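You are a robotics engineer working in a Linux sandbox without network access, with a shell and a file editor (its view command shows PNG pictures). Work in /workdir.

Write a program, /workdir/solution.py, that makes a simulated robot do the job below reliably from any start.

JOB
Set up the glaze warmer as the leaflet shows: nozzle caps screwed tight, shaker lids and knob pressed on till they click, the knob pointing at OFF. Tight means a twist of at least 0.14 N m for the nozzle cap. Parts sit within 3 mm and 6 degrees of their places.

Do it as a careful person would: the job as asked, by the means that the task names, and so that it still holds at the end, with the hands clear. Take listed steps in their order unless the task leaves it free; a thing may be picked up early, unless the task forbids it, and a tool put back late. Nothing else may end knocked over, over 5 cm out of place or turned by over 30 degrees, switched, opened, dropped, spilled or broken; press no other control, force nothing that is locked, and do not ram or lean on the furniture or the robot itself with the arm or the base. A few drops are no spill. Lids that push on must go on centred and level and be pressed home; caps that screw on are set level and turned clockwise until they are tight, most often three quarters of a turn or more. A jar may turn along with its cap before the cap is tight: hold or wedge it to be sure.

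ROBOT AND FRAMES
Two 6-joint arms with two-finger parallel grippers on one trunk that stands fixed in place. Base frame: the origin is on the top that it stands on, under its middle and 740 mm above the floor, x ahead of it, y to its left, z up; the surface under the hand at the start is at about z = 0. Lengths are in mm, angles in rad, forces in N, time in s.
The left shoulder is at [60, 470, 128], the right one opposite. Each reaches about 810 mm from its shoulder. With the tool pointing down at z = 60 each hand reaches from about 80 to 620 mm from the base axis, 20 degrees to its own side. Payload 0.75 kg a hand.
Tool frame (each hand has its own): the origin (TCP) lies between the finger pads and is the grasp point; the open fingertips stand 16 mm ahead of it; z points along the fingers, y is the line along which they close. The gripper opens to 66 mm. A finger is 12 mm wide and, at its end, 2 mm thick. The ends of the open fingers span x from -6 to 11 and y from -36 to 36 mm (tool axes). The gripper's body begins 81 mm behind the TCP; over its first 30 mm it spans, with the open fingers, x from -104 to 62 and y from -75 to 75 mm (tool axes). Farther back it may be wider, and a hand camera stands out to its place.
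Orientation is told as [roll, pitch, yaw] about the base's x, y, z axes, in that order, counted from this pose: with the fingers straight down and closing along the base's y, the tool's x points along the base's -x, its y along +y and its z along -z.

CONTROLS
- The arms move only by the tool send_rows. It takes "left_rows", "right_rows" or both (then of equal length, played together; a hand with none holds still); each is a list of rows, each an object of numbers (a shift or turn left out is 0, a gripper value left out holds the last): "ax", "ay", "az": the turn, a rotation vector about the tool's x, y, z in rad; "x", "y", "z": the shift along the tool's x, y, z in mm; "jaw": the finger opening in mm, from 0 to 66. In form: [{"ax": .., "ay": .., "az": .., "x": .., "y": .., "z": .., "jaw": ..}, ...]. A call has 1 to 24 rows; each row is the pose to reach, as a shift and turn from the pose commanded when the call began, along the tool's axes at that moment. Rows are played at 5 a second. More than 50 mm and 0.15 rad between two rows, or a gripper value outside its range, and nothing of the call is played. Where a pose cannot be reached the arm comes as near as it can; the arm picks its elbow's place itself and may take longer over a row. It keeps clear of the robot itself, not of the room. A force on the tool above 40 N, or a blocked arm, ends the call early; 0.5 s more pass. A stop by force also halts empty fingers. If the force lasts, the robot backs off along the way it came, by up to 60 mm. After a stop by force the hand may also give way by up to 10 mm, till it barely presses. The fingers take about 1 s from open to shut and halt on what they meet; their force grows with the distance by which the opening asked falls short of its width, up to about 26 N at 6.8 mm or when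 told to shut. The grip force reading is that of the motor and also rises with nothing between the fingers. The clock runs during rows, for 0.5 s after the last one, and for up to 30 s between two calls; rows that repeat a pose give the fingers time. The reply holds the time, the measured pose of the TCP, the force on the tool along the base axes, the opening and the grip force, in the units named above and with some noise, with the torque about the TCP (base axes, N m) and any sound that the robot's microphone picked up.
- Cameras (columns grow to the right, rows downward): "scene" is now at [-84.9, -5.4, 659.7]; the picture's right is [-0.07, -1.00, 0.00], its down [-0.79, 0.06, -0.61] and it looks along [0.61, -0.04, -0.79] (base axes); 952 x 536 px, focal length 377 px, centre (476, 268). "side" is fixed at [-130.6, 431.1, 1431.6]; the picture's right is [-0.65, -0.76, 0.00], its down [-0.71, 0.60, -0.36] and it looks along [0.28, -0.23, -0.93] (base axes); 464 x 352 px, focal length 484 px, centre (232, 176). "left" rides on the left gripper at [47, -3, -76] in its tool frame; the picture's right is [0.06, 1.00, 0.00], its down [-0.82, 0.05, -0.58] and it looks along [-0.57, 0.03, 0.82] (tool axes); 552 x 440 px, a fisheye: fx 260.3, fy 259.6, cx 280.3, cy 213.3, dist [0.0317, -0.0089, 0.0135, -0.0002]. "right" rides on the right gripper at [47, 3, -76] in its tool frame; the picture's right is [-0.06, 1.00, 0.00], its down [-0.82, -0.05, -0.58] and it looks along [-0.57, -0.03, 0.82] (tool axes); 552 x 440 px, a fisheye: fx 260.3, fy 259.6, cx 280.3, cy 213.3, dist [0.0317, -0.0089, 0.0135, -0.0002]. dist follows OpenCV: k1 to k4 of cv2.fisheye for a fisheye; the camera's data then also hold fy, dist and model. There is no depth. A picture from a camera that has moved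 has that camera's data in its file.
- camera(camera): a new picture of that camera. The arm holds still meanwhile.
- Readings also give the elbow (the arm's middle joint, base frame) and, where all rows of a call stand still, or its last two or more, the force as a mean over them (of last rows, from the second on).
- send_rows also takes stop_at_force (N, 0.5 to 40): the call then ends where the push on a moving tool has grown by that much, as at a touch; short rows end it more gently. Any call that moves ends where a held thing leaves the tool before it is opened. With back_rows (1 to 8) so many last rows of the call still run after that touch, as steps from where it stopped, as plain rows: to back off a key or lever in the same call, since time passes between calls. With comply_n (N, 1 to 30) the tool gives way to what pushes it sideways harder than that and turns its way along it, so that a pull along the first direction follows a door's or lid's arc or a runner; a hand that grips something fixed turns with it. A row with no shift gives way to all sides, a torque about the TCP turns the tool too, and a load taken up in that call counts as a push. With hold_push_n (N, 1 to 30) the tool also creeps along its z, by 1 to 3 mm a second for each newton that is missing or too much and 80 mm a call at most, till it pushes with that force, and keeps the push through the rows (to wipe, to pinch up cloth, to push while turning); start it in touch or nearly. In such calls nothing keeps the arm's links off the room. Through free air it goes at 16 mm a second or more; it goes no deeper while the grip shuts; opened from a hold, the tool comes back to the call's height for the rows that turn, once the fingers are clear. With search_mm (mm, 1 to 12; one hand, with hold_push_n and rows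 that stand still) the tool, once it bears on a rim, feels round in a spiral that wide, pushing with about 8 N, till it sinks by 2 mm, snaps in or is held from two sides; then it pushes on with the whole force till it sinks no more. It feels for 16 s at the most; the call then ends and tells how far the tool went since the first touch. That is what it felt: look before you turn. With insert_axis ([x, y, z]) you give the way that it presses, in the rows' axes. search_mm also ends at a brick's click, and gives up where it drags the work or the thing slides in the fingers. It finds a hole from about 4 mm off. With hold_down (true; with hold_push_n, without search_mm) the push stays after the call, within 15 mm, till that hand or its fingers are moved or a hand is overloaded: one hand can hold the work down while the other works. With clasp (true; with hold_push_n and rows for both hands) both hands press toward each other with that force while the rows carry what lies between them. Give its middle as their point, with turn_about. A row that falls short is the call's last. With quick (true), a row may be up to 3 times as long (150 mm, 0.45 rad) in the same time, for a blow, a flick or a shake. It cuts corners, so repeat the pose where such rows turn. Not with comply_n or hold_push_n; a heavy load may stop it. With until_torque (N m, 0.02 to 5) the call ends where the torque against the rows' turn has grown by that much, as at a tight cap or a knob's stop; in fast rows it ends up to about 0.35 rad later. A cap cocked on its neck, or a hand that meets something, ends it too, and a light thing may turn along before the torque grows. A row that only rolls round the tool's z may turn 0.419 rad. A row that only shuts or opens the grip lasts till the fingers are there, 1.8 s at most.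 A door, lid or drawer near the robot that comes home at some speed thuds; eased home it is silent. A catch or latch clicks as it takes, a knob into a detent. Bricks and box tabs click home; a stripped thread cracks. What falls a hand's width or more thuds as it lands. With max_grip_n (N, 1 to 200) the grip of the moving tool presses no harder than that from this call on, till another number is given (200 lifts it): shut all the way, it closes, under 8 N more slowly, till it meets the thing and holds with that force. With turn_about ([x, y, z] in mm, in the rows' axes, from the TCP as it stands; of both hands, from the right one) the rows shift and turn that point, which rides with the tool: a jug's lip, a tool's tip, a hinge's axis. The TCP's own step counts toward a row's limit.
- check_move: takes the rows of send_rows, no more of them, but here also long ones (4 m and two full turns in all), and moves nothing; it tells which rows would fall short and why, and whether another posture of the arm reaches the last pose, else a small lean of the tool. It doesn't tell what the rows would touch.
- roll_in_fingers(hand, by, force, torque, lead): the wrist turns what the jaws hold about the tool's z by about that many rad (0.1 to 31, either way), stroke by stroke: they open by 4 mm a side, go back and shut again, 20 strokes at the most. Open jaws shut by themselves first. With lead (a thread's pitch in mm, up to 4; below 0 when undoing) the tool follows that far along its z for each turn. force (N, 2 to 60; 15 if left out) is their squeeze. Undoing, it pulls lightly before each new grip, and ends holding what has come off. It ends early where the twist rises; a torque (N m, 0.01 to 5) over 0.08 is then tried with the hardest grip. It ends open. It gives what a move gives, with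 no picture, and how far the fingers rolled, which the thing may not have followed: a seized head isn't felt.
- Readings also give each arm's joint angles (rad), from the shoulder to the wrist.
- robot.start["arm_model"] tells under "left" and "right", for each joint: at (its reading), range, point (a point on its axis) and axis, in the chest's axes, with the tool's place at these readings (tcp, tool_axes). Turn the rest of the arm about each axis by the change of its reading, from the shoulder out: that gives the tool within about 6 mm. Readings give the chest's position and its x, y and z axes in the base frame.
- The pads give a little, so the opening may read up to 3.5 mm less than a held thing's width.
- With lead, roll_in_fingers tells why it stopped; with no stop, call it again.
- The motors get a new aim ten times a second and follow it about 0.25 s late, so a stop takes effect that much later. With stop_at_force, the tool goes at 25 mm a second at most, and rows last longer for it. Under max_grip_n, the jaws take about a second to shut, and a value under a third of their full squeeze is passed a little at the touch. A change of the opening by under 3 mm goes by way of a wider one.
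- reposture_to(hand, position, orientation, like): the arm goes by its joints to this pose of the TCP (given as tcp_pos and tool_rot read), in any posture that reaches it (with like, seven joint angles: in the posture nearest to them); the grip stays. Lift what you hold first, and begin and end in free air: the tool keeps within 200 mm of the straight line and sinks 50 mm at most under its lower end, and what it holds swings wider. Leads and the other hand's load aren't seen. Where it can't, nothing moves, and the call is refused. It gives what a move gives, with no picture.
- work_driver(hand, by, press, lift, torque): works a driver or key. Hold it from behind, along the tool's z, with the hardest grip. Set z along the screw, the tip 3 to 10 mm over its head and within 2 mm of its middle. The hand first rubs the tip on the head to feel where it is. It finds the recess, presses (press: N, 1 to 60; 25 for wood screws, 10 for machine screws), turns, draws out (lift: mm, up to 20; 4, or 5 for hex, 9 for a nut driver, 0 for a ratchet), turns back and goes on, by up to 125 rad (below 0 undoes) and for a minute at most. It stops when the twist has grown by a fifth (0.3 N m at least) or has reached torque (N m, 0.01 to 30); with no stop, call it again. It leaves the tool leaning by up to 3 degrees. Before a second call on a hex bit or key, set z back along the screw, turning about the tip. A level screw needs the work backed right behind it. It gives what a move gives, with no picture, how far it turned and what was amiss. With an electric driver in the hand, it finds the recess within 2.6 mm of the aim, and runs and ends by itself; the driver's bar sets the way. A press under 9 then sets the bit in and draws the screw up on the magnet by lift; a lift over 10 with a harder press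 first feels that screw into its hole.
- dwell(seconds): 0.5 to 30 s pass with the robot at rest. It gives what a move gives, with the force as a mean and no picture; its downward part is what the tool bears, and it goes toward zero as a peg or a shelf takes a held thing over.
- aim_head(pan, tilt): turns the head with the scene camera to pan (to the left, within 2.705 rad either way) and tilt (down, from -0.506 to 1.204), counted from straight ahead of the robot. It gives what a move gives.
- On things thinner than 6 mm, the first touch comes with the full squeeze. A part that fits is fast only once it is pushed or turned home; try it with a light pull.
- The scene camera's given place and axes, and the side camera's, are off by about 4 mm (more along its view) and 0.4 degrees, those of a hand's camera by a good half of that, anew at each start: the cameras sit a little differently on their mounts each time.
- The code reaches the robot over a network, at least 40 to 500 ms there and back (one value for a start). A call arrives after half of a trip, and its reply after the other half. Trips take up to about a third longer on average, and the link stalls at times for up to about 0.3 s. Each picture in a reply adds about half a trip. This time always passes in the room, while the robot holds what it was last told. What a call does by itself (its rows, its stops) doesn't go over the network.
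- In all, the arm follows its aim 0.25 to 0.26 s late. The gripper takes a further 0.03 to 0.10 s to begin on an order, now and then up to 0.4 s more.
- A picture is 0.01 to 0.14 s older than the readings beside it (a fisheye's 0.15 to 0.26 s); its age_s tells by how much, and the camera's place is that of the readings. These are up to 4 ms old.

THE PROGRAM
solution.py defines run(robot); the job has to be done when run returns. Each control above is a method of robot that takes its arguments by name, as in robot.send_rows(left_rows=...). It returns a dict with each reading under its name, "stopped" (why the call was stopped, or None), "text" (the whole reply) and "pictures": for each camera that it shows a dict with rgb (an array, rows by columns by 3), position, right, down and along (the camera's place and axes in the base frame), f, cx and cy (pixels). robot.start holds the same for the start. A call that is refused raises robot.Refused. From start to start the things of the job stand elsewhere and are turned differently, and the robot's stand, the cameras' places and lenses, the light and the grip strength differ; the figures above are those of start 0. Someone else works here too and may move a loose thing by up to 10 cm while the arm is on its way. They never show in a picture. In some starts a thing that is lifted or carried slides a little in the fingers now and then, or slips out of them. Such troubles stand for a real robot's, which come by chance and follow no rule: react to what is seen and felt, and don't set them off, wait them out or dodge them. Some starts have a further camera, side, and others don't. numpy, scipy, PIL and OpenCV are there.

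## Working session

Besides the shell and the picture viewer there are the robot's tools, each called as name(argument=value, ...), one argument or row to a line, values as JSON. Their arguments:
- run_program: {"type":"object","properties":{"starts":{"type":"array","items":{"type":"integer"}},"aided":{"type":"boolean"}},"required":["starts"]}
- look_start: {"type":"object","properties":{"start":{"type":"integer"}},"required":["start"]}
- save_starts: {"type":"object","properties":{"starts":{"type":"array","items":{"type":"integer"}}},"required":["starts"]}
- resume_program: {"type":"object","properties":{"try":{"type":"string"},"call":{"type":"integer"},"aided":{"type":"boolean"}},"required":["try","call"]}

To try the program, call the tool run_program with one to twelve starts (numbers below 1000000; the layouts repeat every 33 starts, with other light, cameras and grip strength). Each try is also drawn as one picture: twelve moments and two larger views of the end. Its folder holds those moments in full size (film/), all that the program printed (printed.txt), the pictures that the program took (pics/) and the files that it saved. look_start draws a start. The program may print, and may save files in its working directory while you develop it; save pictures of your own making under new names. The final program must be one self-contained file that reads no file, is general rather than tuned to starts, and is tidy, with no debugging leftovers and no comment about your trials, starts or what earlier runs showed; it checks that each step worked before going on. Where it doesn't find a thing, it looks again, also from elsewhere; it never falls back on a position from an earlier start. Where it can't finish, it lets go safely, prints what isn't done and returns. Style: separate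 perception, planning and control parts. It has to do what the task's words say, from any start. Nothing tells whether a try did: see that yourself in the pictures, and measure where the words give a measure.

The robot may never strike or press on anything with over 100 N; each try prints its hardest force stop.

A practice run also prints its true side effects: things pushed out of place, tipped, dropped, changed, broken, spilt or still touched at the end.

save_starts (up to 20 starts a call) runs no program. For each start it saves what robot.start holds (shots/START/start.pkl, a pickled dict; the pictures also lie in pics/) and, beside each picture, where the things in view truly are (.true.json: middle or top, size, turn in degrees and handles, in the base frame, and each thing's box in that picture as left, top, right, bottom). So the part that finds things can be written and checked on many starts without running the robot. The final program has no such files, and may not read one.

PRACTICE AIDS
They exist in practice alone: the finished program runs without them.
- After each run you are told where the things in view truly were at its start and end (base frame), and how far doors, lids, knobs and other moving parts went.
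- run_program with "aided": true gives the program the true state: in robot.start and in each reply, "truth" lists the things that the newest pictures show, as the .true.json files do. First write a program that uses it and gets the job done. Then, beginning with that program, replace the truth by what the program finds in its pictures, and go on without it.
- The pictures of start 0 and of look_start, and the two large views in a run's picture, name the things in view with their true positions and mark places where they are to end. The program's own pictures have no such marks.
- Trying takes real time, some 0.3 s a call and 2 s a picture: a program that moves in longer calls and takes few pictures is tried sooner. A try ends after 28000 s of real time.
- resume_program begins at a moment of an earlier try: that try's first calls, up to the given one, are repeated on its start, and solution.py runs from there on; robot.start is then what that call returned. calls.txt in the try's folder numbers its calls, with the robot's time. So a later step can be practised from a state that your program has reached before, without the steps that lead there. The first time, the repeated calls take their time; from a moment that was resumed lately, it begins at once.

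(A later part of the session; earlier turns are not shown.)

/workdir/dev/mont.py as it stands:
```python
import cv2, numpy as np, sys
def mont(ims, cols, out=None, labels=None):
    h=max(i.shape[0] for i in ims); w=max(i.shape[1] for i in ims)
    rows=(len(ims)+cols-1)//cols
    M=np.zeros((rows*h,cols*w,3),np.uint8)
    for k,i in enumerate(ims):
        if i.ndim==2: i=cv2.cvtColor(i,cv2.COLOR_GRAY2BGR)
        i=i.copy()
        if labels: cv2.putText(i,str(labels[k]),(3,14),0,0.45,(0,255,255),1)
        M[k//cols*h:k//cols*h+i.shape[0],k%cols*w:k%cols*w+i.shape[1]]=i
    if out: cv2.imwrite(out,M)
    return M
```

```bash
cd /workdir; cat src/b_models.py src/d_world.py
```

```text
DOWN = np.diag([-1.0, 1.0, -1.0])
PINCH = np.array([3.7, 0.0, 11.0])
TOWARD_CAMERA = unit([43, 0, -87])
FULL_GAP, EMPTY_GAP = 66.0, 1.5
FISHEYE_CIRCLE = 280
GRIPPER_ROW = 405
EDGE_SLOPE = 0.05


@dataclass(eq=False)
class Grip:
    """A way to hold a part: the tool's pose in the part's frame, the width held, and a penalty."""
    pose: np.ndarray
    width: float
    cost: float


def grips(point, width, headings, tilts, cost=0.0):
    """Grips that pinch a part at `point`, from above and leaning to either side (degrees)."""
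    rotations = [turn(Z * angle * DEG) @ turn(Y * tilt * DEG) @ DOWN
                 for angle in headings for tilt in sorted({*tilts, *np.negative(tilts)})]
    return [Grip(pose(rotation, point - rotation @ PINCH), width, cost) for rotation in rotations]


def side_on(choices, penalty, blind=20 * DEG):
    """The grips, with a penalty on those in which the hand's camera sees the part end-on."""
    return [Grip(grip.pose, grip.width, grip.cost + penalty * (grip.pose[2, :3] @ TOWARD_CAMERA > np.cos(blind)))
            for grip in choices]


@dataclass(eq=False)
class Kind:
    """A sort of thing.  Its frame has the origin under its middle and z up as it is mounted."""
    name: str
    solids: list
    colour: int
    bounds: list                    # rounded boxes that enclose it: x0, x1, y0, y1, z0, z1, corner radius
    folds: int = 1                  # how many turns about z leave it as it is; ROUND for all
    rests: tuple = ((0, 0),)        # how it can lie on a level top: tilt and spin in degrees
    grips: list = field(default_factory=list)
    squat: bool = False             # whether it falls back onto its foot when let go at a slant

    def __post_init__(self):
        self.bounds = np.array(self.bounds, float)
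        self.rests = [turn(Y * tilt * DEG) @ turn(Z * spin * DEG) for tilt, spin in self.rests]
        self.spins = np.array([pose(turn(Z * 2 * np.pi * k / self.folds)) for k in range(self.folds)])
        corners = np.vstack([solid.corners for solid in self.solids])
        self.centre = (corners.min(0) + corners.max(0)) / 2
        self.radius = length(corners - self.centre).max()
        self.shell = corners[ConvexHull(corners).vertices]
        edges = np.vstack([solid.points for solid in self.solids])
        self.outside = np.r_[farthest_apart(self.shell, 32), farthest_apart(edges, 72)]


def nearest_spin(kind, place, like):
    """Among the poses that leave a thing just as `place` does, the one nearest to `like`."""
    relative = place[:3, :3].T @ like[:3, :3]
    spin = np.arctan2(relative[1, 0] - relative[0, 1], relative[0, 0] + relative[1, 1])
    return place @ pose(about(2, spin if kind.folds == ROUND else spin - wrapped(spin, 2 * np.pi / kind.folds)))


ROUND = 24
LEANS = (0, 15, 30, 45, 60, 75, 90, 110, 130)

INSERT = Kind(
    "water insert",
    [lathe([(0, 0, PAN), (4, 0, PAN, 107.5, 34), *arc(3, 59.6, 1, 0, 180, PAN, 107.5, 34), (0, 4, PAN, 107.5, 34),
            (0, 4, PAN)], steps=2, pitch=4.1),
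     *[lathe([(1.5, 59.6, PAN, 15.9, 0), *arc(0, 84.5, 1.5, 0, 90, PAN, 15.9, 0)], (0, y, 0), 2) for y in (-36.2, 36.2)]],
    PAN, [(-111.5, 111.5, -38, 38, 0, 52, 0), (-111.5, 111.5, 35.5, 38, 0, 61, 0), (-111.5, 111.5, -38, -35.5, 0, 61, 0),
          (-111.5, -109, -38, 38, 0, 61, 0), (109, 111.5, -38, 38, 0, 61, 0), (-17.5, 17.5, 34.5, 38, 0, 86, 0),
          (-17.5, 17.5, -38, -34.5, 0, 86, 0)], folds=2,
    grips=grips((0, 36.2, 72), 4, (0, 180), (0, 12, 24)))

WELLS = (-74.8, -15, 44.9)
PLATE = Kind(
    "well plate",
    [blocks([(1, -107.4, 107.4, -33.2, 33.2, 0, 3.8), (0, 85.7, 91.7, -3, 3, 0, 3.8)]
            + [(0, x - 21.7, x + 21.7, -21.7, 21.7, 0, 3.8) for x in WELLS]
            + [(1, x - 2.5, x + 2.5, -17.5, 17.5, 0, 22) for x in (-45, 15)], BLACK, 4.1)],
    BLACK, [(-108, 108, -34, 34, 0, 4, 0), (-48, -42, -18, 18, 0, 22, 0), (12, 18, -18, 18, 0, 22, 0)],
    grips=grips((15, 0, 14), 5, (90, 270), (0, 12, 24)) + grips((-45, 0, 14), 5, (90, 270), (0, 12, 24), 2))


def bottle(name, colour):
    profile = [(0, 0, colour), (9.6, 0, colour, 11.4, 11.4), (9.6, 83.5, WHITE, 11.4, 11.4), (9.6, 92, WHITE, 11.4, 11.4),
               (11, 99, WHITE, 8.2, 8.2), (15, 103, WHITE), (15.8, 106, WHITE), (11.9, 106, WHITE),
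               *arc(10.6, 116.7, 1.3, 0, 180, WHITE), (9.3, 114.6, colour), (0, 114.6, colour)]
    return Kind(f"{name} bottle", [lathe(profile, steps=5)], colour,
                [(-21, 21, -21, 21, 0, 102, 9), (-13, 13, -13, 13, 0, 118, 13)], folds=4, rests=((0, 0), (90, 0)),
                grips=side_on(grips((0, 0, 84), 42, (0,), LEANS[:3]) + grips((0, 0, 68), 42, (0,), LEANS[2:]), 2)
                + grips((0, 0, 42), 42, (0,), LEANS[4:]) + grips((0, 0, 25), 42, (0,), LEANS[4:], 4)
                + grips((0, 0, 11), 42, (0,), LEANS[6:], 8))


def shaker(name, colour):
    profile = [(0, 0, colour), (19.95, 0, colour), (19.95, 44.5, WHITE), (19.95, 51.7, WHITE), (17.9, 51.7, WHITE),
               *arc(16.9, 59, 1, 0, 180, WHITE), (15.9, 54, colour), (0, 54, colour)]
    return Kind(f"{name} shaker", [lathe(profile)], colour, [(-20, 20, -20, 20, 0, 60, 20)], folds=ROUND,
                rests=((0, 0), (90, 0)), grips=side_on(grips((0, 0, 36), 40, (0,), LEANS), 2)
                + [Grip(turned_about(grips((0, 0, 30), 60, (0,), (0,))[0].pose, np.pi / 2 * X, 30 * Z) @ flip, 60, 16)
                   for flip in (np.eye(4), turned_about(np.eye(4), np.pi * Z, PINCH))])


BOTTLES = [bottle("chocolate", BROWN), bottle("strawberry", PINK), bottle("pandan", GREEN)]
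SHAKERS = [shaker("red", RED), shaker("yellow", YELLOW), shaker("blue", BLUE)]

CAP_GRIP = (0, 0, 9), 32.6
CAP = Kind(
    "nozzle cap",
    [lathe([(r, z, WHITE) for r, z in
            ((0, 14), (13.5, 14), (13.5, 0), (16.2, 0), (15.9, 15.8), (6, 16.1), (2, 42), (0, 42))])],
    WHITE, [(-16.5, 16.5, -16.5, 16.5, 0, 17, 16.5), (-5, 5, -5, 5, 0, 42, 5)], folds=ROUND,
    rests=((0, 0), (90, 0), (117, 0)), grips=grips(*CAP_GRIP, (0,), LEANS + (7,)), squat=True)

LID = Kind(
    "shaker lid",
    [lathe([(r, z, STEEL) for r, z in ((0, 0), (21.5, 0), (21.5, 13.1), (16.5, 16), (0, 16))], steps=8)],
    STEEL, [(-21.5, 21.5, -21.5, 21.5, 0, 16, 21.5)], folds=ROUND,
    grips=grips((0, 0, 8), 43, (0,), LEANS[:4]), squat=True)
# The lid's top has one hole in the middle and two rings of holes round it.
LID_TOP, HOLE_PITCH = 16.0, 6.0

THERMOMETER = Kind(
    "thermometer",
    [lathe([(r, z, STEEL) for r, z in
            ((0, 0), (1.2, 0), (2.4, 12), (2.4, 42), (7, 42), (7, 66.5), (16.2, 66.5), (16.2, 77), (0, 77))], steps=6)],
    STEEL, [(-16.5, 16.5, -16.5, 16.5, 66, 77, 16.5), (-7, 7, -7, 7, 42, 66, 7), (-3, 3, -3, 3, 0, 42, 3)],
    folds=ROUND, rests=((77.3, 0),), grips=side_on(grips((0, 0, 71.5), 33, (0,), LEANS + (38,)), 6, 35 * DEG)
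    + grips((0, 0, 52), 14, (0,), LEANS[3:], 12) + grips((0, 0, 34), 5, (0,), LEANS[4:], 18))

KNOB = Kind(
    "heat knob",
    [lathe([(0, 0, BLACK), (16, 0, BLACK), (16, 5.2, BLACK), (0, 5.2, BLACK)]),
     hull([(x, y, z) for x, y in ((-15.2, -6), (-15.2, 6), (9.2, -6), (9.2, 6), (18.4, 0)) for z in (5.2, 21)], BLACK),
     patch(1.5, 16, -1.7, 1.7, 21.2, WHITE)],
    BLACK, [(-16, 16, -16, 16, 0, 6, 16), (-15, 19, -6.5, 6.5, 0, 21, 3)], rests=((0, 0), (121, 90), (121, -90)),
    grips=grips((0, 0, 14), 12.4, (0, 180), LEANS[:6])
    + grips((0.5, 0, 6), 33.5, (55, 72, 90, 108, 125, -55, -72, -90, -108, -125), LEANS[4:] + (150,), 2),
    squat=True)

PRESSED = (LID, KNOB)

BOARD_TOP, DECK_TOP, WARMER_TOP = 12.0, 44.0, 92.0
RINGS = [(-53.2, y, DECK_TOP) for y in (98.2, 38.2, -21.8)]
SHAFT = (-44.1, -92, DECK_TOP)

WARMER = Kind(
    "warmer",
    [blocks([(1, -89.6, 89.6, -134, 134, BOARD_TOP, DECK_TOP), (1, -5.2, 89.6, -134, 134, BOARD_TOP, WARMER_TOP - 0.3),
             (0, 3.2, 81, -113.4, 113.4, 34, WARMER_TOP - 0.3)], CREAM, 4),
     *[lathe([(24.6, 0, kind.colour), (24.6, 11, kind.colour), (20.7, 11, kind.colour), (20.7, 0, kind.colour)], place)
       for place, kind in zip(RINGS, SHAKERS)],
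     *[Solid([[(-5.4, y + 15, 80.3), (-5.4, y - 15, 80.3), (-5.4, y - 15, 87.5), (-5.4, y + 15, 87.5)]], kind.colour)
       for y, kind in zip((75, 15, -45), BOTTLES)],
     patch(-85.9, -9.5, -126.5, -57, DECK_TOP + 0.3, BLACK),
     lathe([(7.9, 0, STEEL), (7.9, 1.6, STEEL), (2.4, 1.6, STEEL), (2.4, 12.2, STEEL), (0, 12.2, STEEL)], SHAFT, 4),
     lathe([(10, 0, WOOD, 144.7, 409.6), (10, BOARD_TOP, WOOD, 144.7, 409.6), (0, BOARD_TOP, WOOD)], (50, 0, 0), 3, 7.3),
     lathe([(12, BOARD_TOP, WOOD), (12, 58, WOOD), (3.5, 58, BLACK), (0, 58, BLACK)], (170, -330, 0), 5)],
    CREAM, [(-105, 205, -420, 420, 0, BOARD_TOP, 10), (20, 70, 190, 380, 0, 20, 0), (-90, 90, -135, 135, 0, DECK_TOP, 0),
            (-6, 90, -135, 135, 0, WARMER_TOP, 0), (158, 182, -342, -318, 0, 58, 12), (-47, -41, -95, -89, 0, 56, 3),
            *[(x - 24.5, x + 24.5, y - 24.5, y + 24.5, 0, z + 11, 24.5) for x, y, z in RINGS]])
GROUND_BOXES = 4

LEAFLET = Kind(
    "leaflet", [hull([(x, y, z) for y in (-211, 211) for x, z in ((0, 0), (0, 304), (2, 0), (2, 304))], UNKNOWN, 6.1)],
    UNKNOWN, [(0, 160, -212, 212, 0, 305, 0)])
LEAFLET_POSE = pose(turn(Y * 0.5), (219, 0, 0))

# The table top, the wall to the left of the warmer and the wall behind it, in the warmer's frame.
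TABLE_TOP = patch(-700, 420, -1200, 625, 0, TABLE, 500)
ROOM_BOUNDS = np.array([(-2e3, 2e3, -2e3, 2e3, -500, 0, 0), (-2e3, 2e3, 617, 2e3, 0, 2e3, 0), (415, 2e3, -2e3, 2e3, 0, 2e3, 0)])

# The finger on the tool's +y side, with y counted from its pad, as two convex pieces.
FINGER = [np.array([(8.6, 0, 16.5), (-1.2, 0, 16.5), (8.6, 2.2, 16.5), (-1.2, 2.2, 16.5),
                    (-27.5, 7.3, -55), (-21, 23, -55), (19, 23.3, -34), (19, 5, -34)]),
          np.array([(x, y, z) for y in (6, 25.5) for x, z in ((20, -36), (28, -47), (29, -55), (21, -82), (-17, -82), (-17, -55))])]
FINGER_SOLIDS = [hull(points, BLACK, 6) for points in FINGER]
# Pieces of a finger's silhouette in its hand's camera, each with the finger on its right.
FINGER_LINES = np.array([[(14.7, 14.8, -13.4), (9.4, 3.9, 12.6)], [(6.2, 0, 16.6), (1.2, 0, 16.6)],
                         [(-3.3, 0.6, 10.8), (-25, 6.6, -48.2)]])
# Boxes round the rest of the gripper in the tool's frame: rail, camera, bracket and motor.
GRIPPER_BOXES = [(-32, 32, -75, 75, -125, -81), (33, 62, -17, 17, -110, -66), (-104, -30, -30, 30, -150, -88),
                 (-40, 40, -42, 42, -215, -120)]
# Upright cylinders round the arms' feet and the head's mast: x, y, radius and height.
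ROBOT_POSTS = [(60, 470, 110, 22), (60, -470, 110, 22), (60, 470, 75, 160), (60, -470, 75, 160),
               (-80, 470, 95, 75), (-80, -470, 95, 75), (0, 0, 52, 45), (-10, 0, 28, 140), (-40, 0, 30, 280)]
MAST = (-45, 0, 45, 720)
# Balls (x, y, z and radius, each also mirrored in y) by which the robot keeps a gripper off its own arm's
# foot: on a finger, with y counted from its pad, on the gripper's body, and round the waist's axis.
FINGER_BALLS = np.array([(3, 1, 1, 9), (-21, 20, -36, 3), (19, 19, -43, 6), (1, 2, -31, 17)])
BODY_BALLS = np.array([(-2, 51, -88, 27), (-49, 14, -101, 20), (50, 0, -80, 12)])
FOOT_BALLS = np.array([(-12, 60, 64, 54), (63, 29, 61, 51), (48, 46, 59, 53), (-33, 46, 56, 64)])


class Chain:
    """The kinematics of one arm: waist, shoulder, elbow, forearm roll, wrist pitch and wrist roll."""
    UPPER, CRANK, FORE, HAND = 305.85, 0.19595, 300.0, 199.74
    LOW = np.array([-2.9, -1.7, 0.45, -2.6, 0.25, -2.94])
    HIGH = np.array([2.9, 1.2, 2.9, 2.6, 2.16, 2.94])

    def __init__(self, shoulder):
        self.shoulder = np.asarray(shoulder, float)
        self.sense = -np.sign(self.shoulder[1])

    def links(self, joints):
        """The tool's pose, the joints' axes, and a point on each axis."""
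        waist, shoulder, elbow, roll, pitch, wrist = np.moveaxis(joints, -1, 0)
        base = about(2, self.sense * waist)
        forearm = base @ about(1, shoulder + elbow) @ about(2, self.sense * roll)
        tool = forearm @ about(1, pitch) @ about(2, self.sense * wrist)
        middle = self.shoulder + self.UPPER * (base @ about(1, shoulder + self.CRANK))[..., 2]
        end = middle + self.FORE * forearm[..., 2]
        axes = [self.sense * base[..., 2], base[..., 1], base[..., 1],
                self.sense * forearm[..., 2], forearm[..., 1], self.sense * tool[..., 2]]
        start = np.broadcast_to(self.shoulder, end.shape)
        return pose(tool, end + self.HAND * tool[..., 2]), np.stack(axes, -2), np.stack([start, start, middle, end, end, end], -2)

    def forward(self, joints):
        return self.links(joints)[0]

    def jacobian(self, joints, point=None):
        """The twist about `point` (or the tool's origin) per radian of each joint."""
        tool, axes, places = self.links(joints)
        return np.c_[axes, cross(axes, (tool[:3, 3] if point is None else point) - places)].T

    def solve(self, tools):
        """Joint angles for tool poses.  Out of reach, the elbow's angle falls below its range."""
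        reach = tools[..., :3, 3] - self.HAND * tools[..., :3, 2] - self.shoulder
        span = length(reach)
        waist = np.arctan2(reach[..., 1], reach[..., 0])
        bend = np.arccos(np.clip((span ** 2 - self.UPPER ** 2 - self.FORE ** 2) / (2 * self.UPPER * self.FORE), -1, 1))
        lean = np.arccos(reach[..., 2] / span) - np.arctan2(self.FORE * np.sin(bend), self.UPPER + self.FORE * np.cos(bend))
        rest = np.swapaxes(about(2, waist) @ about(1, lean + bend), -1, -2) @ tools[..., :3, :3]
        beyond = np.maximum(span - self.UPPER - self.FORE, 0) / 100
        return np.stack([self.sense * waist, lean - self.CRANK, bend + self.CRANK - beyond,
                         self.sense * np.arctan2(rest[..., 1, 2], rest[..., 0, 2]),
                         np.arccos(np.clip(rest[..., 2, 2], -1, 1)),
                         self.sense * np.arctan2(rest[..., 2, 1], -rest[..., 2, 0])], axis=-1)

    def slack(self, joints):
        """How far the joints are from their nearest limit; negative beyond it."""
        return np.minimum(joints - self.LOW, self.HIGH - joints).min(-1)


# ======================================================================================
# Perception: what is known of the hands and of the table
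# ======================================================================================

class Drift:
    """How far a tool truly lies from where its motors read it, as a twist that varies smoothly with
    the joint angles: a Gaussian process that learns from the hand's pictures."""
    FRAMES = ((1.2 * DEG, 3), (1.8 * DEG, 4), (1.5 * DEG, 2), (1.2 * DEG, 1.5))
    RIPPLES = ((0.9, 0.8 * DEG, 4.0), (0.15, 0.12 * DEG, 0.6))
    WEIGHTS = np.array([0.7, 1, 1, 1, 1, 0.35])
    MEMORY = 70

    def __init__(self, chain):
        self.chain = chain
        self.joints, self.rows, self.values = np.zeros((0, 6)), np.zeros((0, 6, 6)), np.zeros((0, 6))
        self.pulls, self.steady, self.precision = np.zeros((0, 6)), np.zeros(6 * len(self.FRAMES)), np.zeros((0, 0))
        self.latest = np.zeros(6)

    def _basis(self, joints):
        """Twists that are constant in the base, the turret, the wrist and the tool."""
        tool = self.chain.forward(joints)[..., :3, :3]
        frames = (np.eye(3), about(2, self.chain.sense * joints[..., 0]),
                  tool @ about(2, -self.chain.sense * joints[..., 5]), tool)
        basis = np.zeros(joints.shape + (6 * len(frames),))
        for k, (frame, (turns, shifts)) in enumerate(zip(frames, self.FRAMES)):
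            basis[..., :3, 6 * k:6 * k + 3], basis[..., 3:, 6 * k + 3:6 * k + 6] = turns * frame, shifts * frame
        return basis

    def _ripples(self, first, second):
        square = cdist(first * self.WEIGHTS, second * self.WEIGHTS, "sqeuclidean")
        return [(np.exp(-0.5 * square / width ** 2), spread(turns, shifts)) for width, turns, shifts in self.RIPPLES]

    def _covariance(self, first, second):
        steady = self._basis(first).reshape(-1, len(self.steady)) @ self._basis(second).reshape(-1, len(self.steady)).T
        return steady + sum(np.kron(near, size) for near, size in self._ripples(first, second))

    def _noise(self, joints):
        jacobian = 0.0005 * self.chain.jacobian(joints)
        return jacobian @ jacobian.T + spread(0.02 * DEG, 0.1)

    def at(self, joints):
        flat = joints.reshape(-1, 6)
        ripple = sum(near @ self.pulls @ size for near, size in self._ripples(flat, self.joints))
        nearness = np.exp(-0.5 * cdist(flat, self.joints[-1:], "sqeuclidean") / 0.4 ** 2).sum(1, keepdims=True)
        return (self._basis(flat) @ self.steady + ripple + nearness * self.latest).reshape(joints.shape)

    def doubt(self, joints):
        link = self._covariance(joints[None], self.joints)
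        return self._covariance(joints[None], joints[None]) + self._noise(joints) - link @ self.precision @ link.T

    def learn(self, joints, before, after):
        """Takes in what a picture added: `before` and `after` are the twist's mean and covariance."""
        scale = np.r_[[DEG] * 3, 1, 1, 1]
        old, new = (np.linalg.inv(doubt / np.outer(scale, scale)) for _, doubt in (before, after))
        gains, axes = np.linalg.eigh(new - old)
        gains = np.sqrt(np.maximum(gains, 1e-4))
        rows = gains[:, None] * axes.T / scale
        value = rows @ before[0] + np.where(gains > 0.02, axes.T @ new @ ((after[0] - before[0]) / scale) / gains, 0)
        keep = np.flatnonzero((length((self.joints - joints) * self.WEIGHTS) > 0.02)
                              | (length(self.rows[:, :, 3:]).sum(1) > 3 * length(rows[:, 3:]).sum()))
        if len(keep) >= self.MEMORY:
            apart = cdist(self.joints[keep], self.joints[keep]) + 9 * np.tri(len(keep))
            keep = np.delete(keep, apart[:-8].min(1).argmin())
        self.joints, self.rows, self.values = (np.r_[known[keep], [fresh]] for known, fresh in
                                               ((self.joints, joints), (self.rows, rows), (self.values, value)))
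        rows = block_diag(*self.rows)
        prior = self._covariance(self.joints, self.joints) + block_diag(*map(self._noise, self.joints))
        gain = np.linalg.solve(rows @ prior @ rows.T + np.eye(len(rows)), rows).T
        self.precision, self.pulls = gain @ rows, (gain @ self.values.ravel()).reshape(-1, 6)
        self.steady = np.einsum("nij,ni->j", self._basis(self.joints), self.pulls)
        self.latest = self.latest + after[0] - self.at(joints)


def box_points(box, pitch):
    """Points on the surface of a box (x0, x1, y0, y1, z0, z1)."""
    ends = np.reshape(box[:6], (3, 2))
    points = lattice(*(np.linspace(a, b, int(np.ceil((b - a) / pitch)) + 1) for a, b in ends))
    return points[((points == ends[:, 0]) | (points == ends[:, 1])).any(1)]


class Hand:
    """An arm as it is read and as it truly stands, and what it holds.  `hold` is the load's pose in
    the tool's frame as last seen, `seized` the one in which it was gripped or to which it has slid."""
    LINK_RADII = np.repeat([40, 38, 44], [8, 8, 3])

    def __init__(self, name, start):
        self.name = name
        self.chain = Chain(np.add(start["chest position"], start["arm_model"][name]["point"][1]))
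        self.drift = Drift(self.chain)
        self.load, self.hold, self.seized = None, np.eye(4), np.eye(4)
        self.read(start)
        self.mount = self.told_mount = inverse(self.chain.forward(self.joints)) @ camera_pose(start["pictures"][name])

    def read(self, reply):
        """Takes in a reply's readings; the tool's pose sharpens the coarse joint angles."""
        roll, pitch, yaw = reply[f"{self.name}_tool_rot"]
        reading = pose(about(2, yaw) @ about(1, pitch) @ about(0, roll) @ DOWN, reply[f"{self.name}_tcp_pos"])
        joints = np.delete(reply[f"{self.name}_joint angles"], 2)
        weights = np.repeat([1 / 0.0004, 1 / 0.12], 3)
        rows = self.chain.jacobian(joints) * weights[:, None]
        miss = twist_between(self.chain.forward(joints), reading) * weights
        self.joints = joints + np.linalg.solve(rows.T @ rows + np.eye(6) / 0.001 ** 2, rows.T @ miss)
        self.gap = reply[f"{self.name}_finger_gap"]
        self.twist = -reading[:3, 2] @ reply[f"{self.name}_torque"]

    def take_hold(self, part, seen):
        """Notes that the fingers hold a part at about the pose `seen`; they square it to their pads."""
        holds = [nearest_spin(part.kind, inverse(grip.pose), seen) for grip in part.kind.grips]
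        moves = [twist_between(pose(position=PINCH), seen @ inverse(hold) @ pose(position=PINCH)) for hold in holds]
        best = np.argmin(length(moves * np.repeat([60, 1], 3)))
        hold = shifted(turned_about(holds[best], moves[best][1] * Y, PINCH), moves[best][3:] * [1, 0, 1])
        self.load, self.hold, self.seized, part.seated = part, hold, hold.copy(), False

    def tool_at(self, joints):
        return twisted(self.chain.forward(joints), self.drift.at(joints))

    @property
    def tool(self):
        return self.tool_at(self.joints)

    def joints_for(self, tools, rounds=3):
        """The joint readings at which the tool truly has these poses."""
        joints = self.chain.solve(tools)
        for _ in range(rounds):
            joints = self.chain.solve(twisted(tools, -self.drift.at(np.maximum(joints, self.chain.LOW))))
        return joints

    def link_balls(self, joints):
        """Middles of the balls, of LINK_RADII, that enclose the arm up to the gripper's motor."""
        tool, axes, places = self.chain.links(joints)
        shoulder, elbow, wrist = (places[..., k, None, :] for k in (1, 2, 3))
        upper = elbow - shoulder
        crank = 0.96 * upper - 0.19 * cross(axes[..., 1, None, :], upper)
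        shares = np.linspace(0, 1, 8)[:, None]
        return np.concatenate([shoulder + (0.1 + 0.9 * shares) * crank, elbow + shares * (wrist - elbow),
                               wrist + shares[1:4] * 105 * tool[..., None, :3, 2]], axis=-2)


class Thing(Body):
    """One of the things on the table.  It is `known` once it has been seen, until it is missed."""

    def __init__(self, kind, place=None):
        super().__init__(kind.solids, np.eye(4) if place is None else place)
        self.kind, self.known, self.seated, self.support = kind, place is not None, False, np.nan

    @property
    def centre(self):
        return carry(self.pose, self.kind.centre)


class World:
    """The warmer, the things round it and the two hands."""

    def __init__(self, start):
        self.hands = [Hand(name, start) for name in ("left", "right")]
        self.warmer, self.leaflet = Thing(WARMER), Thing(LEAFLET)
        self.parts = [Thing(kind) for kind in (INSERT, PLATE, *BOTTLES, *SHAKERS, KNOB, THERMOMETER, *[CAP, LID] * 3)]
        self.robot = Body([lathe([(radius, 0, UNKNOWN), (radius, top, UNKNOWN), (0, top, UNKNOWN)], (x, y, 0), 3, 500)
                           for x, y, radius, top in ROBOT_POSTS], np.eye(4))

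    def other(self, hand):
        return self.hands[1 - self.hands.index(hand)]

    def holder(self, part):
        return next((hand for hand in self.hands if hand.load is part), None)

    def standing(self):
        """The parts whose place is known and that no hand holds."""
        return [part for part in self.parts if part.known and not self.holder(part)]

    def scenery(self):
        return [thing for thing in (self.warmer, self.leaflet) if thing.known] + self.standing() + [self.robot]

    def ground(self, points):
        """The height of whatever would bear a thing at these points."""
        height = np.zeros(points.shape[:-1])
        if self.warmer.known:
            local = carry(inverse(self.warmer.pose), points)
            for box in WARMER.bounds[:GROUND_BOXES]:
                height[footprint_distance(local, box) < 0] = box[5]
        return height

    def lowered(self, kind, poses):
        """The poses, moved up or down till the thing touches the ground."""
        points = carry(poses, kind.outside)
        return shifted(poses, (self.ground(points) - points[..., 2]).max(-1)[..., None] * Z)

    def nearest_rest(self, kind, place):
        """The pose nearest to this one in which the thing lies flat."""
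        up = place[2, :3]
        spins = about(2, [-heading(-up)]) if kind.folds == ROUND else kind.spins[:, :3, :3]
        ups = np.array([(rest @ spin)[2] for rest in kind.rests for spin in spins])
        level = turned_about(place, swing(place[:3, :3] @ ups[(ups @ up).argmax()], Z), carry(place, kind.centre))
        return self.lowered(kind, level)
```

```bash
cd /workdir; for s in 2 3 5 9 15 16 23 27; do echo "== $s"; grep -h "TIGHT" runs/010_start$s/notes.txt | tr '\n' ';'; echo; grep -h "reversed" runs/010_start$s/notes.txt | awk '{printf "%s:%s %s/%s; ", $1,$4,$(NF-1),$NF}'; echo; echo AGAIN $(grep -c AGAIN runs/010_start$s/notes.txt); done; echo; grep -h "PLAN\|PECK\|aimed\|PRINT\|SEATED" runs/010_start2/notes.txt | head -70 | cut -c1-150
```

```text
== 2
482 884  TIGHT 12.70 0.43;606 1116  TIGHT 12.73 0.41;717 1320  TIGHT 12.65 0.41;
48:well 0.87/0.60; 50:well 0.88/0.64; 204:well 0.91/0.58; 206:well 0.92/0.59; 208:well 0.88/0.59; 
AGAIN 2
== 3
330 653  TIGHT 12.59 0.29;444 868  TIGHT 12.59 0.30;
48:well 0.90/0.58; 50:well 0.89/0.67; 628:heat 0.88/0.65; 630:heat 0.88/0.66; 
AGAIN 0
== 5
274 508  TIGHT 12.59 0.30;383 712  TIGHT 12.57 0.22;502 930  TIGHT 13.20 0.26;
47:well 0.89/0.60; 49:well 0.91/0.65; 710:heat 0.89/0.67; 712:heat 0.84/0.67; 
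AGAIN 6
== 9
415 721  TIGHT 12.74 0.25;539 923  TIGHT 12.90 0.30;649 1110  TIGHT 12.59 0.27;
59:well 0.88/0.61; 61:well 0.92/0.66; 93:well 0.88/0.56; 95:well 0.92/0.67; 160:well 0.96/0.63; 163:well 0.96/0.61; 165:well 0.93/0.67; 192:well 0.94/0.52; 195:well 0.95/0.63; 197:well 0.94/0.68; 833:heat 0.88/0.66; 835:heat 0.89/0.66; 
AGAIN 0
== 15
260 480  TIGHT 11.65 0.27;371 677  TIGHT 12.96 0.36;479 870  TIGHT 12.60 0.27;
46:well 0.85/0.56; 48:well 0.88/0.65; 632:heat 0.85/0.64; 634:heat 0.86/0.69; 
AGAIN 0
== 16
274 532  TIGHT 12.52 0.29;384 733  TIGHT 12.44 0.27;
45:well 0.85/0.56; 47:well 0.81/0.54; 514:heat 0.90/0.66; 516:heat 0.85/0.63; 
AGAIN 0
== 23
299 591  TIGHT 12.48 0.31;411 803  TIGHT 12.97 0.41;524 1016  TIGHT 12.97 0.32;
46:well 0.90/0.58; 48:well 0.93/0.69; 763:heat 0.87/0.65; 765:heat 0.88/0.62; 
AGAIN 0
== 27
294 552  TIGHT 12.87 0.45;402 746  TIGHT 12.57 0.33;
46:well 0.91/0.60; 48:well 0.90/0.68; 586:heat 0.89/0.67; 588:heat 0.84/0.68; 
AGAIN 0

25 43 PLAN water insert left final cost 0.1 lean 0 0 [477.5 364.5  54.7]
38 96   aimed [ 0.1  0.0 -0.2 -0.4 -0.2  0.5]
40 100  PECK water insert 0 -19.6 -13.2
46 108 SEATED water insert
46 108 PLAN well plate left final cost 1.6 lean 0 0 [370.8 363.4  31.4]
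58 130   aimed [-0.1 -0.3 -0.0  0.5 -0.0  1.5]
60 133  PECK well plate 0 -6.5 -4.4
63 138   aimed [ 0.2 -0.2 -0.3 -0.1 -0.2  1.1]
65 142  PECK well plate 1 -6.4 -3.3
68 147   aimed [ 0.2  0.1 -0.0 -0.4  0.5 -1.5]
70 151  PECK well plate 2 -7.5 -4.1
74 158   aimed [-0.1  0.1  0.2  0.3  0.2 -0.5]
76 162  PECK well plate 3 -5.2 -2.1
80 168   aimed [-0.0 -0.1  0.3  0.4  0.2 -0.7]
82 172  PECK well plate 4 -4.7 -1.1
86 179   aimed [-0.1  0.2 -0.1  0.1 -0.1 -1.4]
88 182  PECK well plate 5 -2.3 1.6
92 189   aimed [ 0.1  0.2  0.2 -0.4  0.2 -0.8]
94 193  PECK well plate 6 -6.9 -3.1
98 200   aimed [-0.0 -0.2 -0.1  0.0 -0.4 -1.2]
100 203  PECK well plate 7 -4.9 -2.0
101 205 PRINT in mount <run_path>.Setback: the well plate doesn't go in
101 205 PRINT the well plate doesn't go in
101 205 PLAN well plate left final cost 1.9 lean 1 0 [367.7  81.3 128.1]
106 213   aimed [-0.2 -0.2  0.0 -0.2 -0.6  1.4]
108 216  PECK well plate 0 -7.2 -4.1
111 221   aimed [ 0.1 -0.4 -0.1 -0.1 -0.4 -0.1]
113 225  PECK well plate 1 -7.3 -3.3
116 230   aimed [-0.1 -0.1 -0.2 -0.2 -0.3  1.3]
118 234  PECK well plate 2 -5.7 -2.4
122 241   aimed [ 0.0  0.3 -0.0 -0.3  0.6 -1.2]
124 244  PECK well plate 3 -2.4 2.0
127 249   aimed [ 0.0  0.1 -0.2  0.3  0.2  0.9]
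129 253  PECK well plate 4 -5.2 -1.6
132 258   aimed [-0.1  0.0 -0.1  0.6 -0.3  0.9]
134 262  PECK well plate 5 -2.7 2.5
138 269   aimed [ 0.2 -0.1  0.1  0.0  0.6 -1.2]
140 272  PECK well plate 6 -6.1 -1.9
146 282   aimed [ 0.3  0.2 -0.1 -0.1 -0.2 -4.4]
148 286  PECK well plate 7 -9.6 -4.6
149 288 PRINT in mount <run_path>.Setback: the well plate doesn't go in
149 288 PRINT the well plate doesn't go in
149 288 PLAN well plate left final cost 1.9 lean 2 0 [367.7  80.1 124.4]
156 299   aimed [-0.0  0.2  0.1  0.1 -0.5 -0.7]
158 302  PECK well plate 0 -5.7 -1.4
161 307   aimed [ 0.0 -0.1 -0.3  0.1 -0.1  1.3]
163 311  PECK well plate 1 -5.2 -1.4
166 316   aimed [ 0.1 -0.4 -0.1 -0.0 -0.5 -0.1]
168 320  PECK well plate 2 -4.7 -2.0
171 324   aimed [ 0.0 -0.2  0.1 -0.5  0.1  0.7]
173 328  PECK well plate 3 -2.2 2.4
176 333   aimed [ 0.0 -0.2 -0.2 -0.3 -0.2 -0.4]
178 337  PECK well plate 4 -5.7 -2.2
181 342   aimed [-0.2 -0.1 -0.1  0.2  0.2  1.1]
183 346  PECK well plate 5 -1.6 1.7
186 350   aimed [ 0.1 -0.2 -0.0 -0.4 -0.4 -0.9]
188 355  PECK well plate 6 -5.2 -0.8
194 365   aimed [ 0.0  0.0  0.0  0.3 -0.3 -1.9]
196 368  PECK well plate 7 -5.7 -2.2
197 370 PRINT in mount <run_path>.Setback: the well plate doesn't go in
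197 370 PRINT the well plate doesn't go in
204 383 PLAN well plate left final cost 1.7 lean 0 0 [116.0 147.7  11.2]
214 399   aimed [-0.0 -0.0  0.0 -0.1  0.6  1.4]
216 402  PECK well plate 0 -9.5 -8.6
219 408   aimed [ 0.1 -0.0  0.3  0.5  0.1  0.7]
221 411  PECK well plate 0 -5.8 -4.1
226 417 SEATED well plate
250 459 PLAN thermometer right [ 196.6 -306.6    1.2] cost 9.5 lean 13 13 [ 189.2 -356.2    9.7]
253 470 PRINT a pose was out of reach
253 470 PLAN thermometer right [ 330.0 -442.4    1.2] cost 9.3 lean 13 13 [ 188.9 -357.0    9.7]
```

```bash
cd /workdir; cat dev/view.py dev/state.py dev/hook.py; cat dev/lib.py | head -80
```

```text
"""python3 dev/view.py run call[,call..] [crop x0,y0,x1,y1] [scale] [raw]"""
import sys; sys.path.insert(0,'/workdir/dev')
from lib import *
import functools
@functools.cache
def load_run(run):
    d,=glob.glob(f'/workdir/runs/{run.split("_")[0]}_start{run.split("_")[1]}'); log,sn=pickle.load(open(d+'/log.pkl','rb'))
    files=sorted(f for f in glob.glob(d+'/pics/*.png') if '/000_' not in f)
    return d,log,{s['n']:s for s in sn},files
def snap(run,n):
    d,log,sn,files=load_run(run); s=sn[n]; data=dict(log[n][2]['pictures'][s['cam']]); data['rgb']=cv2.imread(files[s['npic']-1])[...,::-1].copy()
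    p=Picture(data); p.pose=s['pose']; p.doubt=s['doubt']
    kinds=(INSERT, PLATE, *BOTTLES, *SHAKERS, KNOB, THERMOMETER, *[CAP, LID] * 3)
    parts=[Thing(k,q[0]) for k,q in zip(kinds,s['parts'])]
    for t,q in zip(parts,s['parts']): t.known,t.seated=q[1:3]
    return p,s,parts,Thing(WARMER,s['warmer'])
if __name__=='__main__':
    a=sys.argv; crop=[int(x) for x in a[3].split(',')] if len(a)>3 and a[3]!='-' else [0,0,552,440]; sc=float(a[4]) if len(a)>4 else 1; mode=a[5] if len(a)>5 else 'd'
    ims=[]
    for n in a[2].split(','):
        run=a[1]
        if ':' in n: run,n=n.split(':')
        p,s,parts,w=snap(run,int(n))
        for m in mode:
            im=draw(p,[w]+[t for t in parts if t.known] if m=='d' else [],sc); im=im[int(crop[1]*sc):int(crop[3]*sc),int(crop[0]*sc):int(crop[2]*sc)].copy(); cv2.putText(im,n,(4,16),0,.55,(0,255,255),2); ims.append(im)
    k=max(1,min(len(ims),1700//ims[0].shape[1])); ims+=[ims[0]*0]*(-len(ims)%k)
    cv2.imwrite('/workdir/v/a.png',np.vstack([np.hstack(ims[i:i+k]) for i in range(0,len(ims),k)]))
"""world as it was after a look"""
from view import *
UN=np.r_[DEG,DEG,DEG,1,1,1]
def world_at(run,n):
    d,log,sn,files=load_run(run); p,s,parts,w=snap(run,n); W=World(log[0][2]); W.parts=parts; W.warmer=w; W.leaflet=Thing(LEAFLET,s['leaflet'])
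    for t,q in zip(parts,s['parts']): t.doubt=q[3]
    m=[r for _,_,r in log[:n] if 'left_tcp_pos' in r][-1]
    for h in W.hands: h.read(m)
    h=W.hands[s['cam']=='right']; h.mount=s['mount']; h.hold=s['hold']; h.seized=s['seized']; h.load=None if s['load'] is None else parts[s['load']]
    h.drift.learn(h.joints,(np.zeros(6),spread(3*DEG,10)),(twist_between(h.chain.forward(h.joints),p.pose@inverse(h.mount)),spread(.1*DEG,.2)))
    return W,h,p

# ---------------- development hook
import pickle,time,traceback,builtins,os
cv2.setNumThreads(1)
np.set_printoptions(precision=1,suppress=True,linewidth=250,floatmode='fixed')
UN=np.r_[DEG,DEG,DEG,1,1,1]
class DEV: log=[]; snaps=[]; clock=0; t0=time.time(); out=None; truth={}; start=None; n=0; npic=0; wait=0; job=None
def note(*a):
    if DEV.out: builtins.print(f'{DEV.n} {DEV.clock:.0f}',*a,file=DEV.out,flush=True)
def print(*a): note('PRINT',*a); builtins.print(*a)
class Proxy:
    def __init__(s,r): s.r=r; s.start=r.start; s.Refused=r.Refused
    def __getattr__(s,n):
        def f(**k):
            t=time.time(); r=getattr(s.r,n)(**k); DEV.wait+=time.time()-t; DEV.n+=1; DEV.clock=r.get('clock',DEV.clock); DEV.npic+=bool(r['pictures'])
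            DEV.log.append((n,k,{**r,'pictures':{c:{a:b for a,b in d.items() if a!='rgb'} for c,d in r['pictures'].items()}})); DEV.last=r
            extra=[l for l in r['text'].split('\n') if l and not l.startswith(('clock','left_','right_','chest','head pan','taken','left joints allow','right joints allow','stops so far','hardest press','stopped in'))]
            if extra: note('TEXT',n,' | '.join(extra))
            return r
        return f
def true_of(part):
    W=DEV.job.world; c=[t for t in DEV.last.get('truth',[]) if t['name'].split()[-1]==part.kind.name.split()[-1]]
    if not c or DEV.origin is None: return ''
    me=carry(inverse(W.warmer.pose),part.centre); t=min(c,key=lambda t:length(me+DEV.origin-t['centre']))
    return f"{part.kind.name} true {np.subtract(t['centre'],DEV.origin)} tilt {t['tilt']} yaw {t['yaw']} est-true {me+DEV.origin-t['centre']} tilt {tilt_of(part.pose)/DEG:.1f}"
_look=Eyes.look
def look(s,hand,focus=(),**k):
    p=_look(s,hand,focus,**k); W=s.world
    if hand.load: hand.load.pose=hand.tool@hand.hold
    for x in ([hand.load] if hand.load else focus): note('   pic',DEV.npic,true_of(x))
    DEV.snaps.append(dict(n=DEV.n,npic=DEV.npic,cam=hand.name,pose=p.pose,doubt=p.doubt,joints=hand.joints,gap=hand.gap,hold=hand.hold,seized=hand.seized,mount=hand.mount,warmer=W.warmer.pose,leaflet=W.leaflet.pose,load=W.parts.index(hand.load) if hand.load else None,focus=[W.parts.index(x) for x in focus],parts=[(x.pose,x.known,x.seated,x.doubt) for x in W.parts]))
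    return p
Eyes.look=look
def run(robot):
    DEV.out=open('notes.txt','w'); DEV.start=STARTS.get(tuple(robot.start['left_tcp_pos']))
    pl=[t['centre'] for t in robot.start.get('truth',[]) if t['name']=='well plate']; DEV.origin=np.array([pl[0][0]-45,pl[0][1]-285,0]) if pl else None
    DEV.log.append(('start',{},{**robot.start,'pictures':{c:{a:b for a,b in d.items() if a!='rgb'} for c,d in robot.start['pictures'].items()}}))
    try: DEV.job=Job(Proxy(robot)); DEV.job.run()
    except Exception: print(traceback.format_exc()[-900:])
    finally:
        pickle.dump((DEV.log,DEV.snaps),open('log.pkl','wb')); print(f'real {time.time()-DEV.t0:.0f} waiting {DEV.wait:.0f} calls {DEV.n} pics {DEV.npic} clock {DEV.clock}')
import pickle,time,glob,sys
sys.path.insert(0,'/workdir/dev')
from mont import mont
for _f in sorted(glob.glob('/workdir/src/*.py')): exec(compile(open(_f).read(),_f,'exec'))
np.set_printoptions(precision=2,suppress=True,linewidth=200)
def tool_pose(r,h):
    a=r[h+'_tool_rot']; return pose(turn(Z*a[2])@turn(Y*a[1])@turn(X*a[0])@DOWN,r[h+'_tcp_pos'])
def draw(pic,bodies,s=2,col=(255,0,255)):
    im=cv2.resize(pic.rgb[...,::-1],None,fx=s,fy=s,interpolation=cv2.INTER_CUBIC)
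    for b in bodies:
        c=Contour(pic,b,bodies,2000)
        if len(c):
            for u in c.trace()[0]: cv2.circle(im,tuple(np.rint((u+.5)*s*16-8).astype(int)),8,col,-1,cv2.LINE_AA,4)
    cs,_=cv2.findContours(cv2.resize(pic.valid.astype('u1'),im.shape[1::-1],interpolation=0),cv2.RETR_LIST,cv2.CHAIN_APPROX_NONE); cv2.drawContours(im,cs,-1,(255,128,0),1)
    return im
NAMES={'water insert':INSERT,'well plate':PLATE,'dial thermometer':THERMOMETER,'nozzle cap':CAP,'shaker lid':LID,'heat knob':KNOB,**{k.name.replace(' ',' glaze '):k for k in BOTTLES},**{k.name.replace(' ',' sugar '):k for k in SHAKERS}}
def versus(part,truth):
    c=[t for t in truth if NAMES.get(t['name']) is part.kind]
    if not c: return None
    t=min(c,key=lambda t:length(part.centre-t['centre']))
    yaw=wrapped(heading(part.pose[:3,0])/DEG-t['yaw']+90*(part.kind is KNOB),360/part.kind.folds) if part.kind.folds<9 and t['tilt']<20 else 0
    return np.r_[part.centre-t['centre'],tilt_of(part.pose)/DEG-t['tilt'],yaw],t
```

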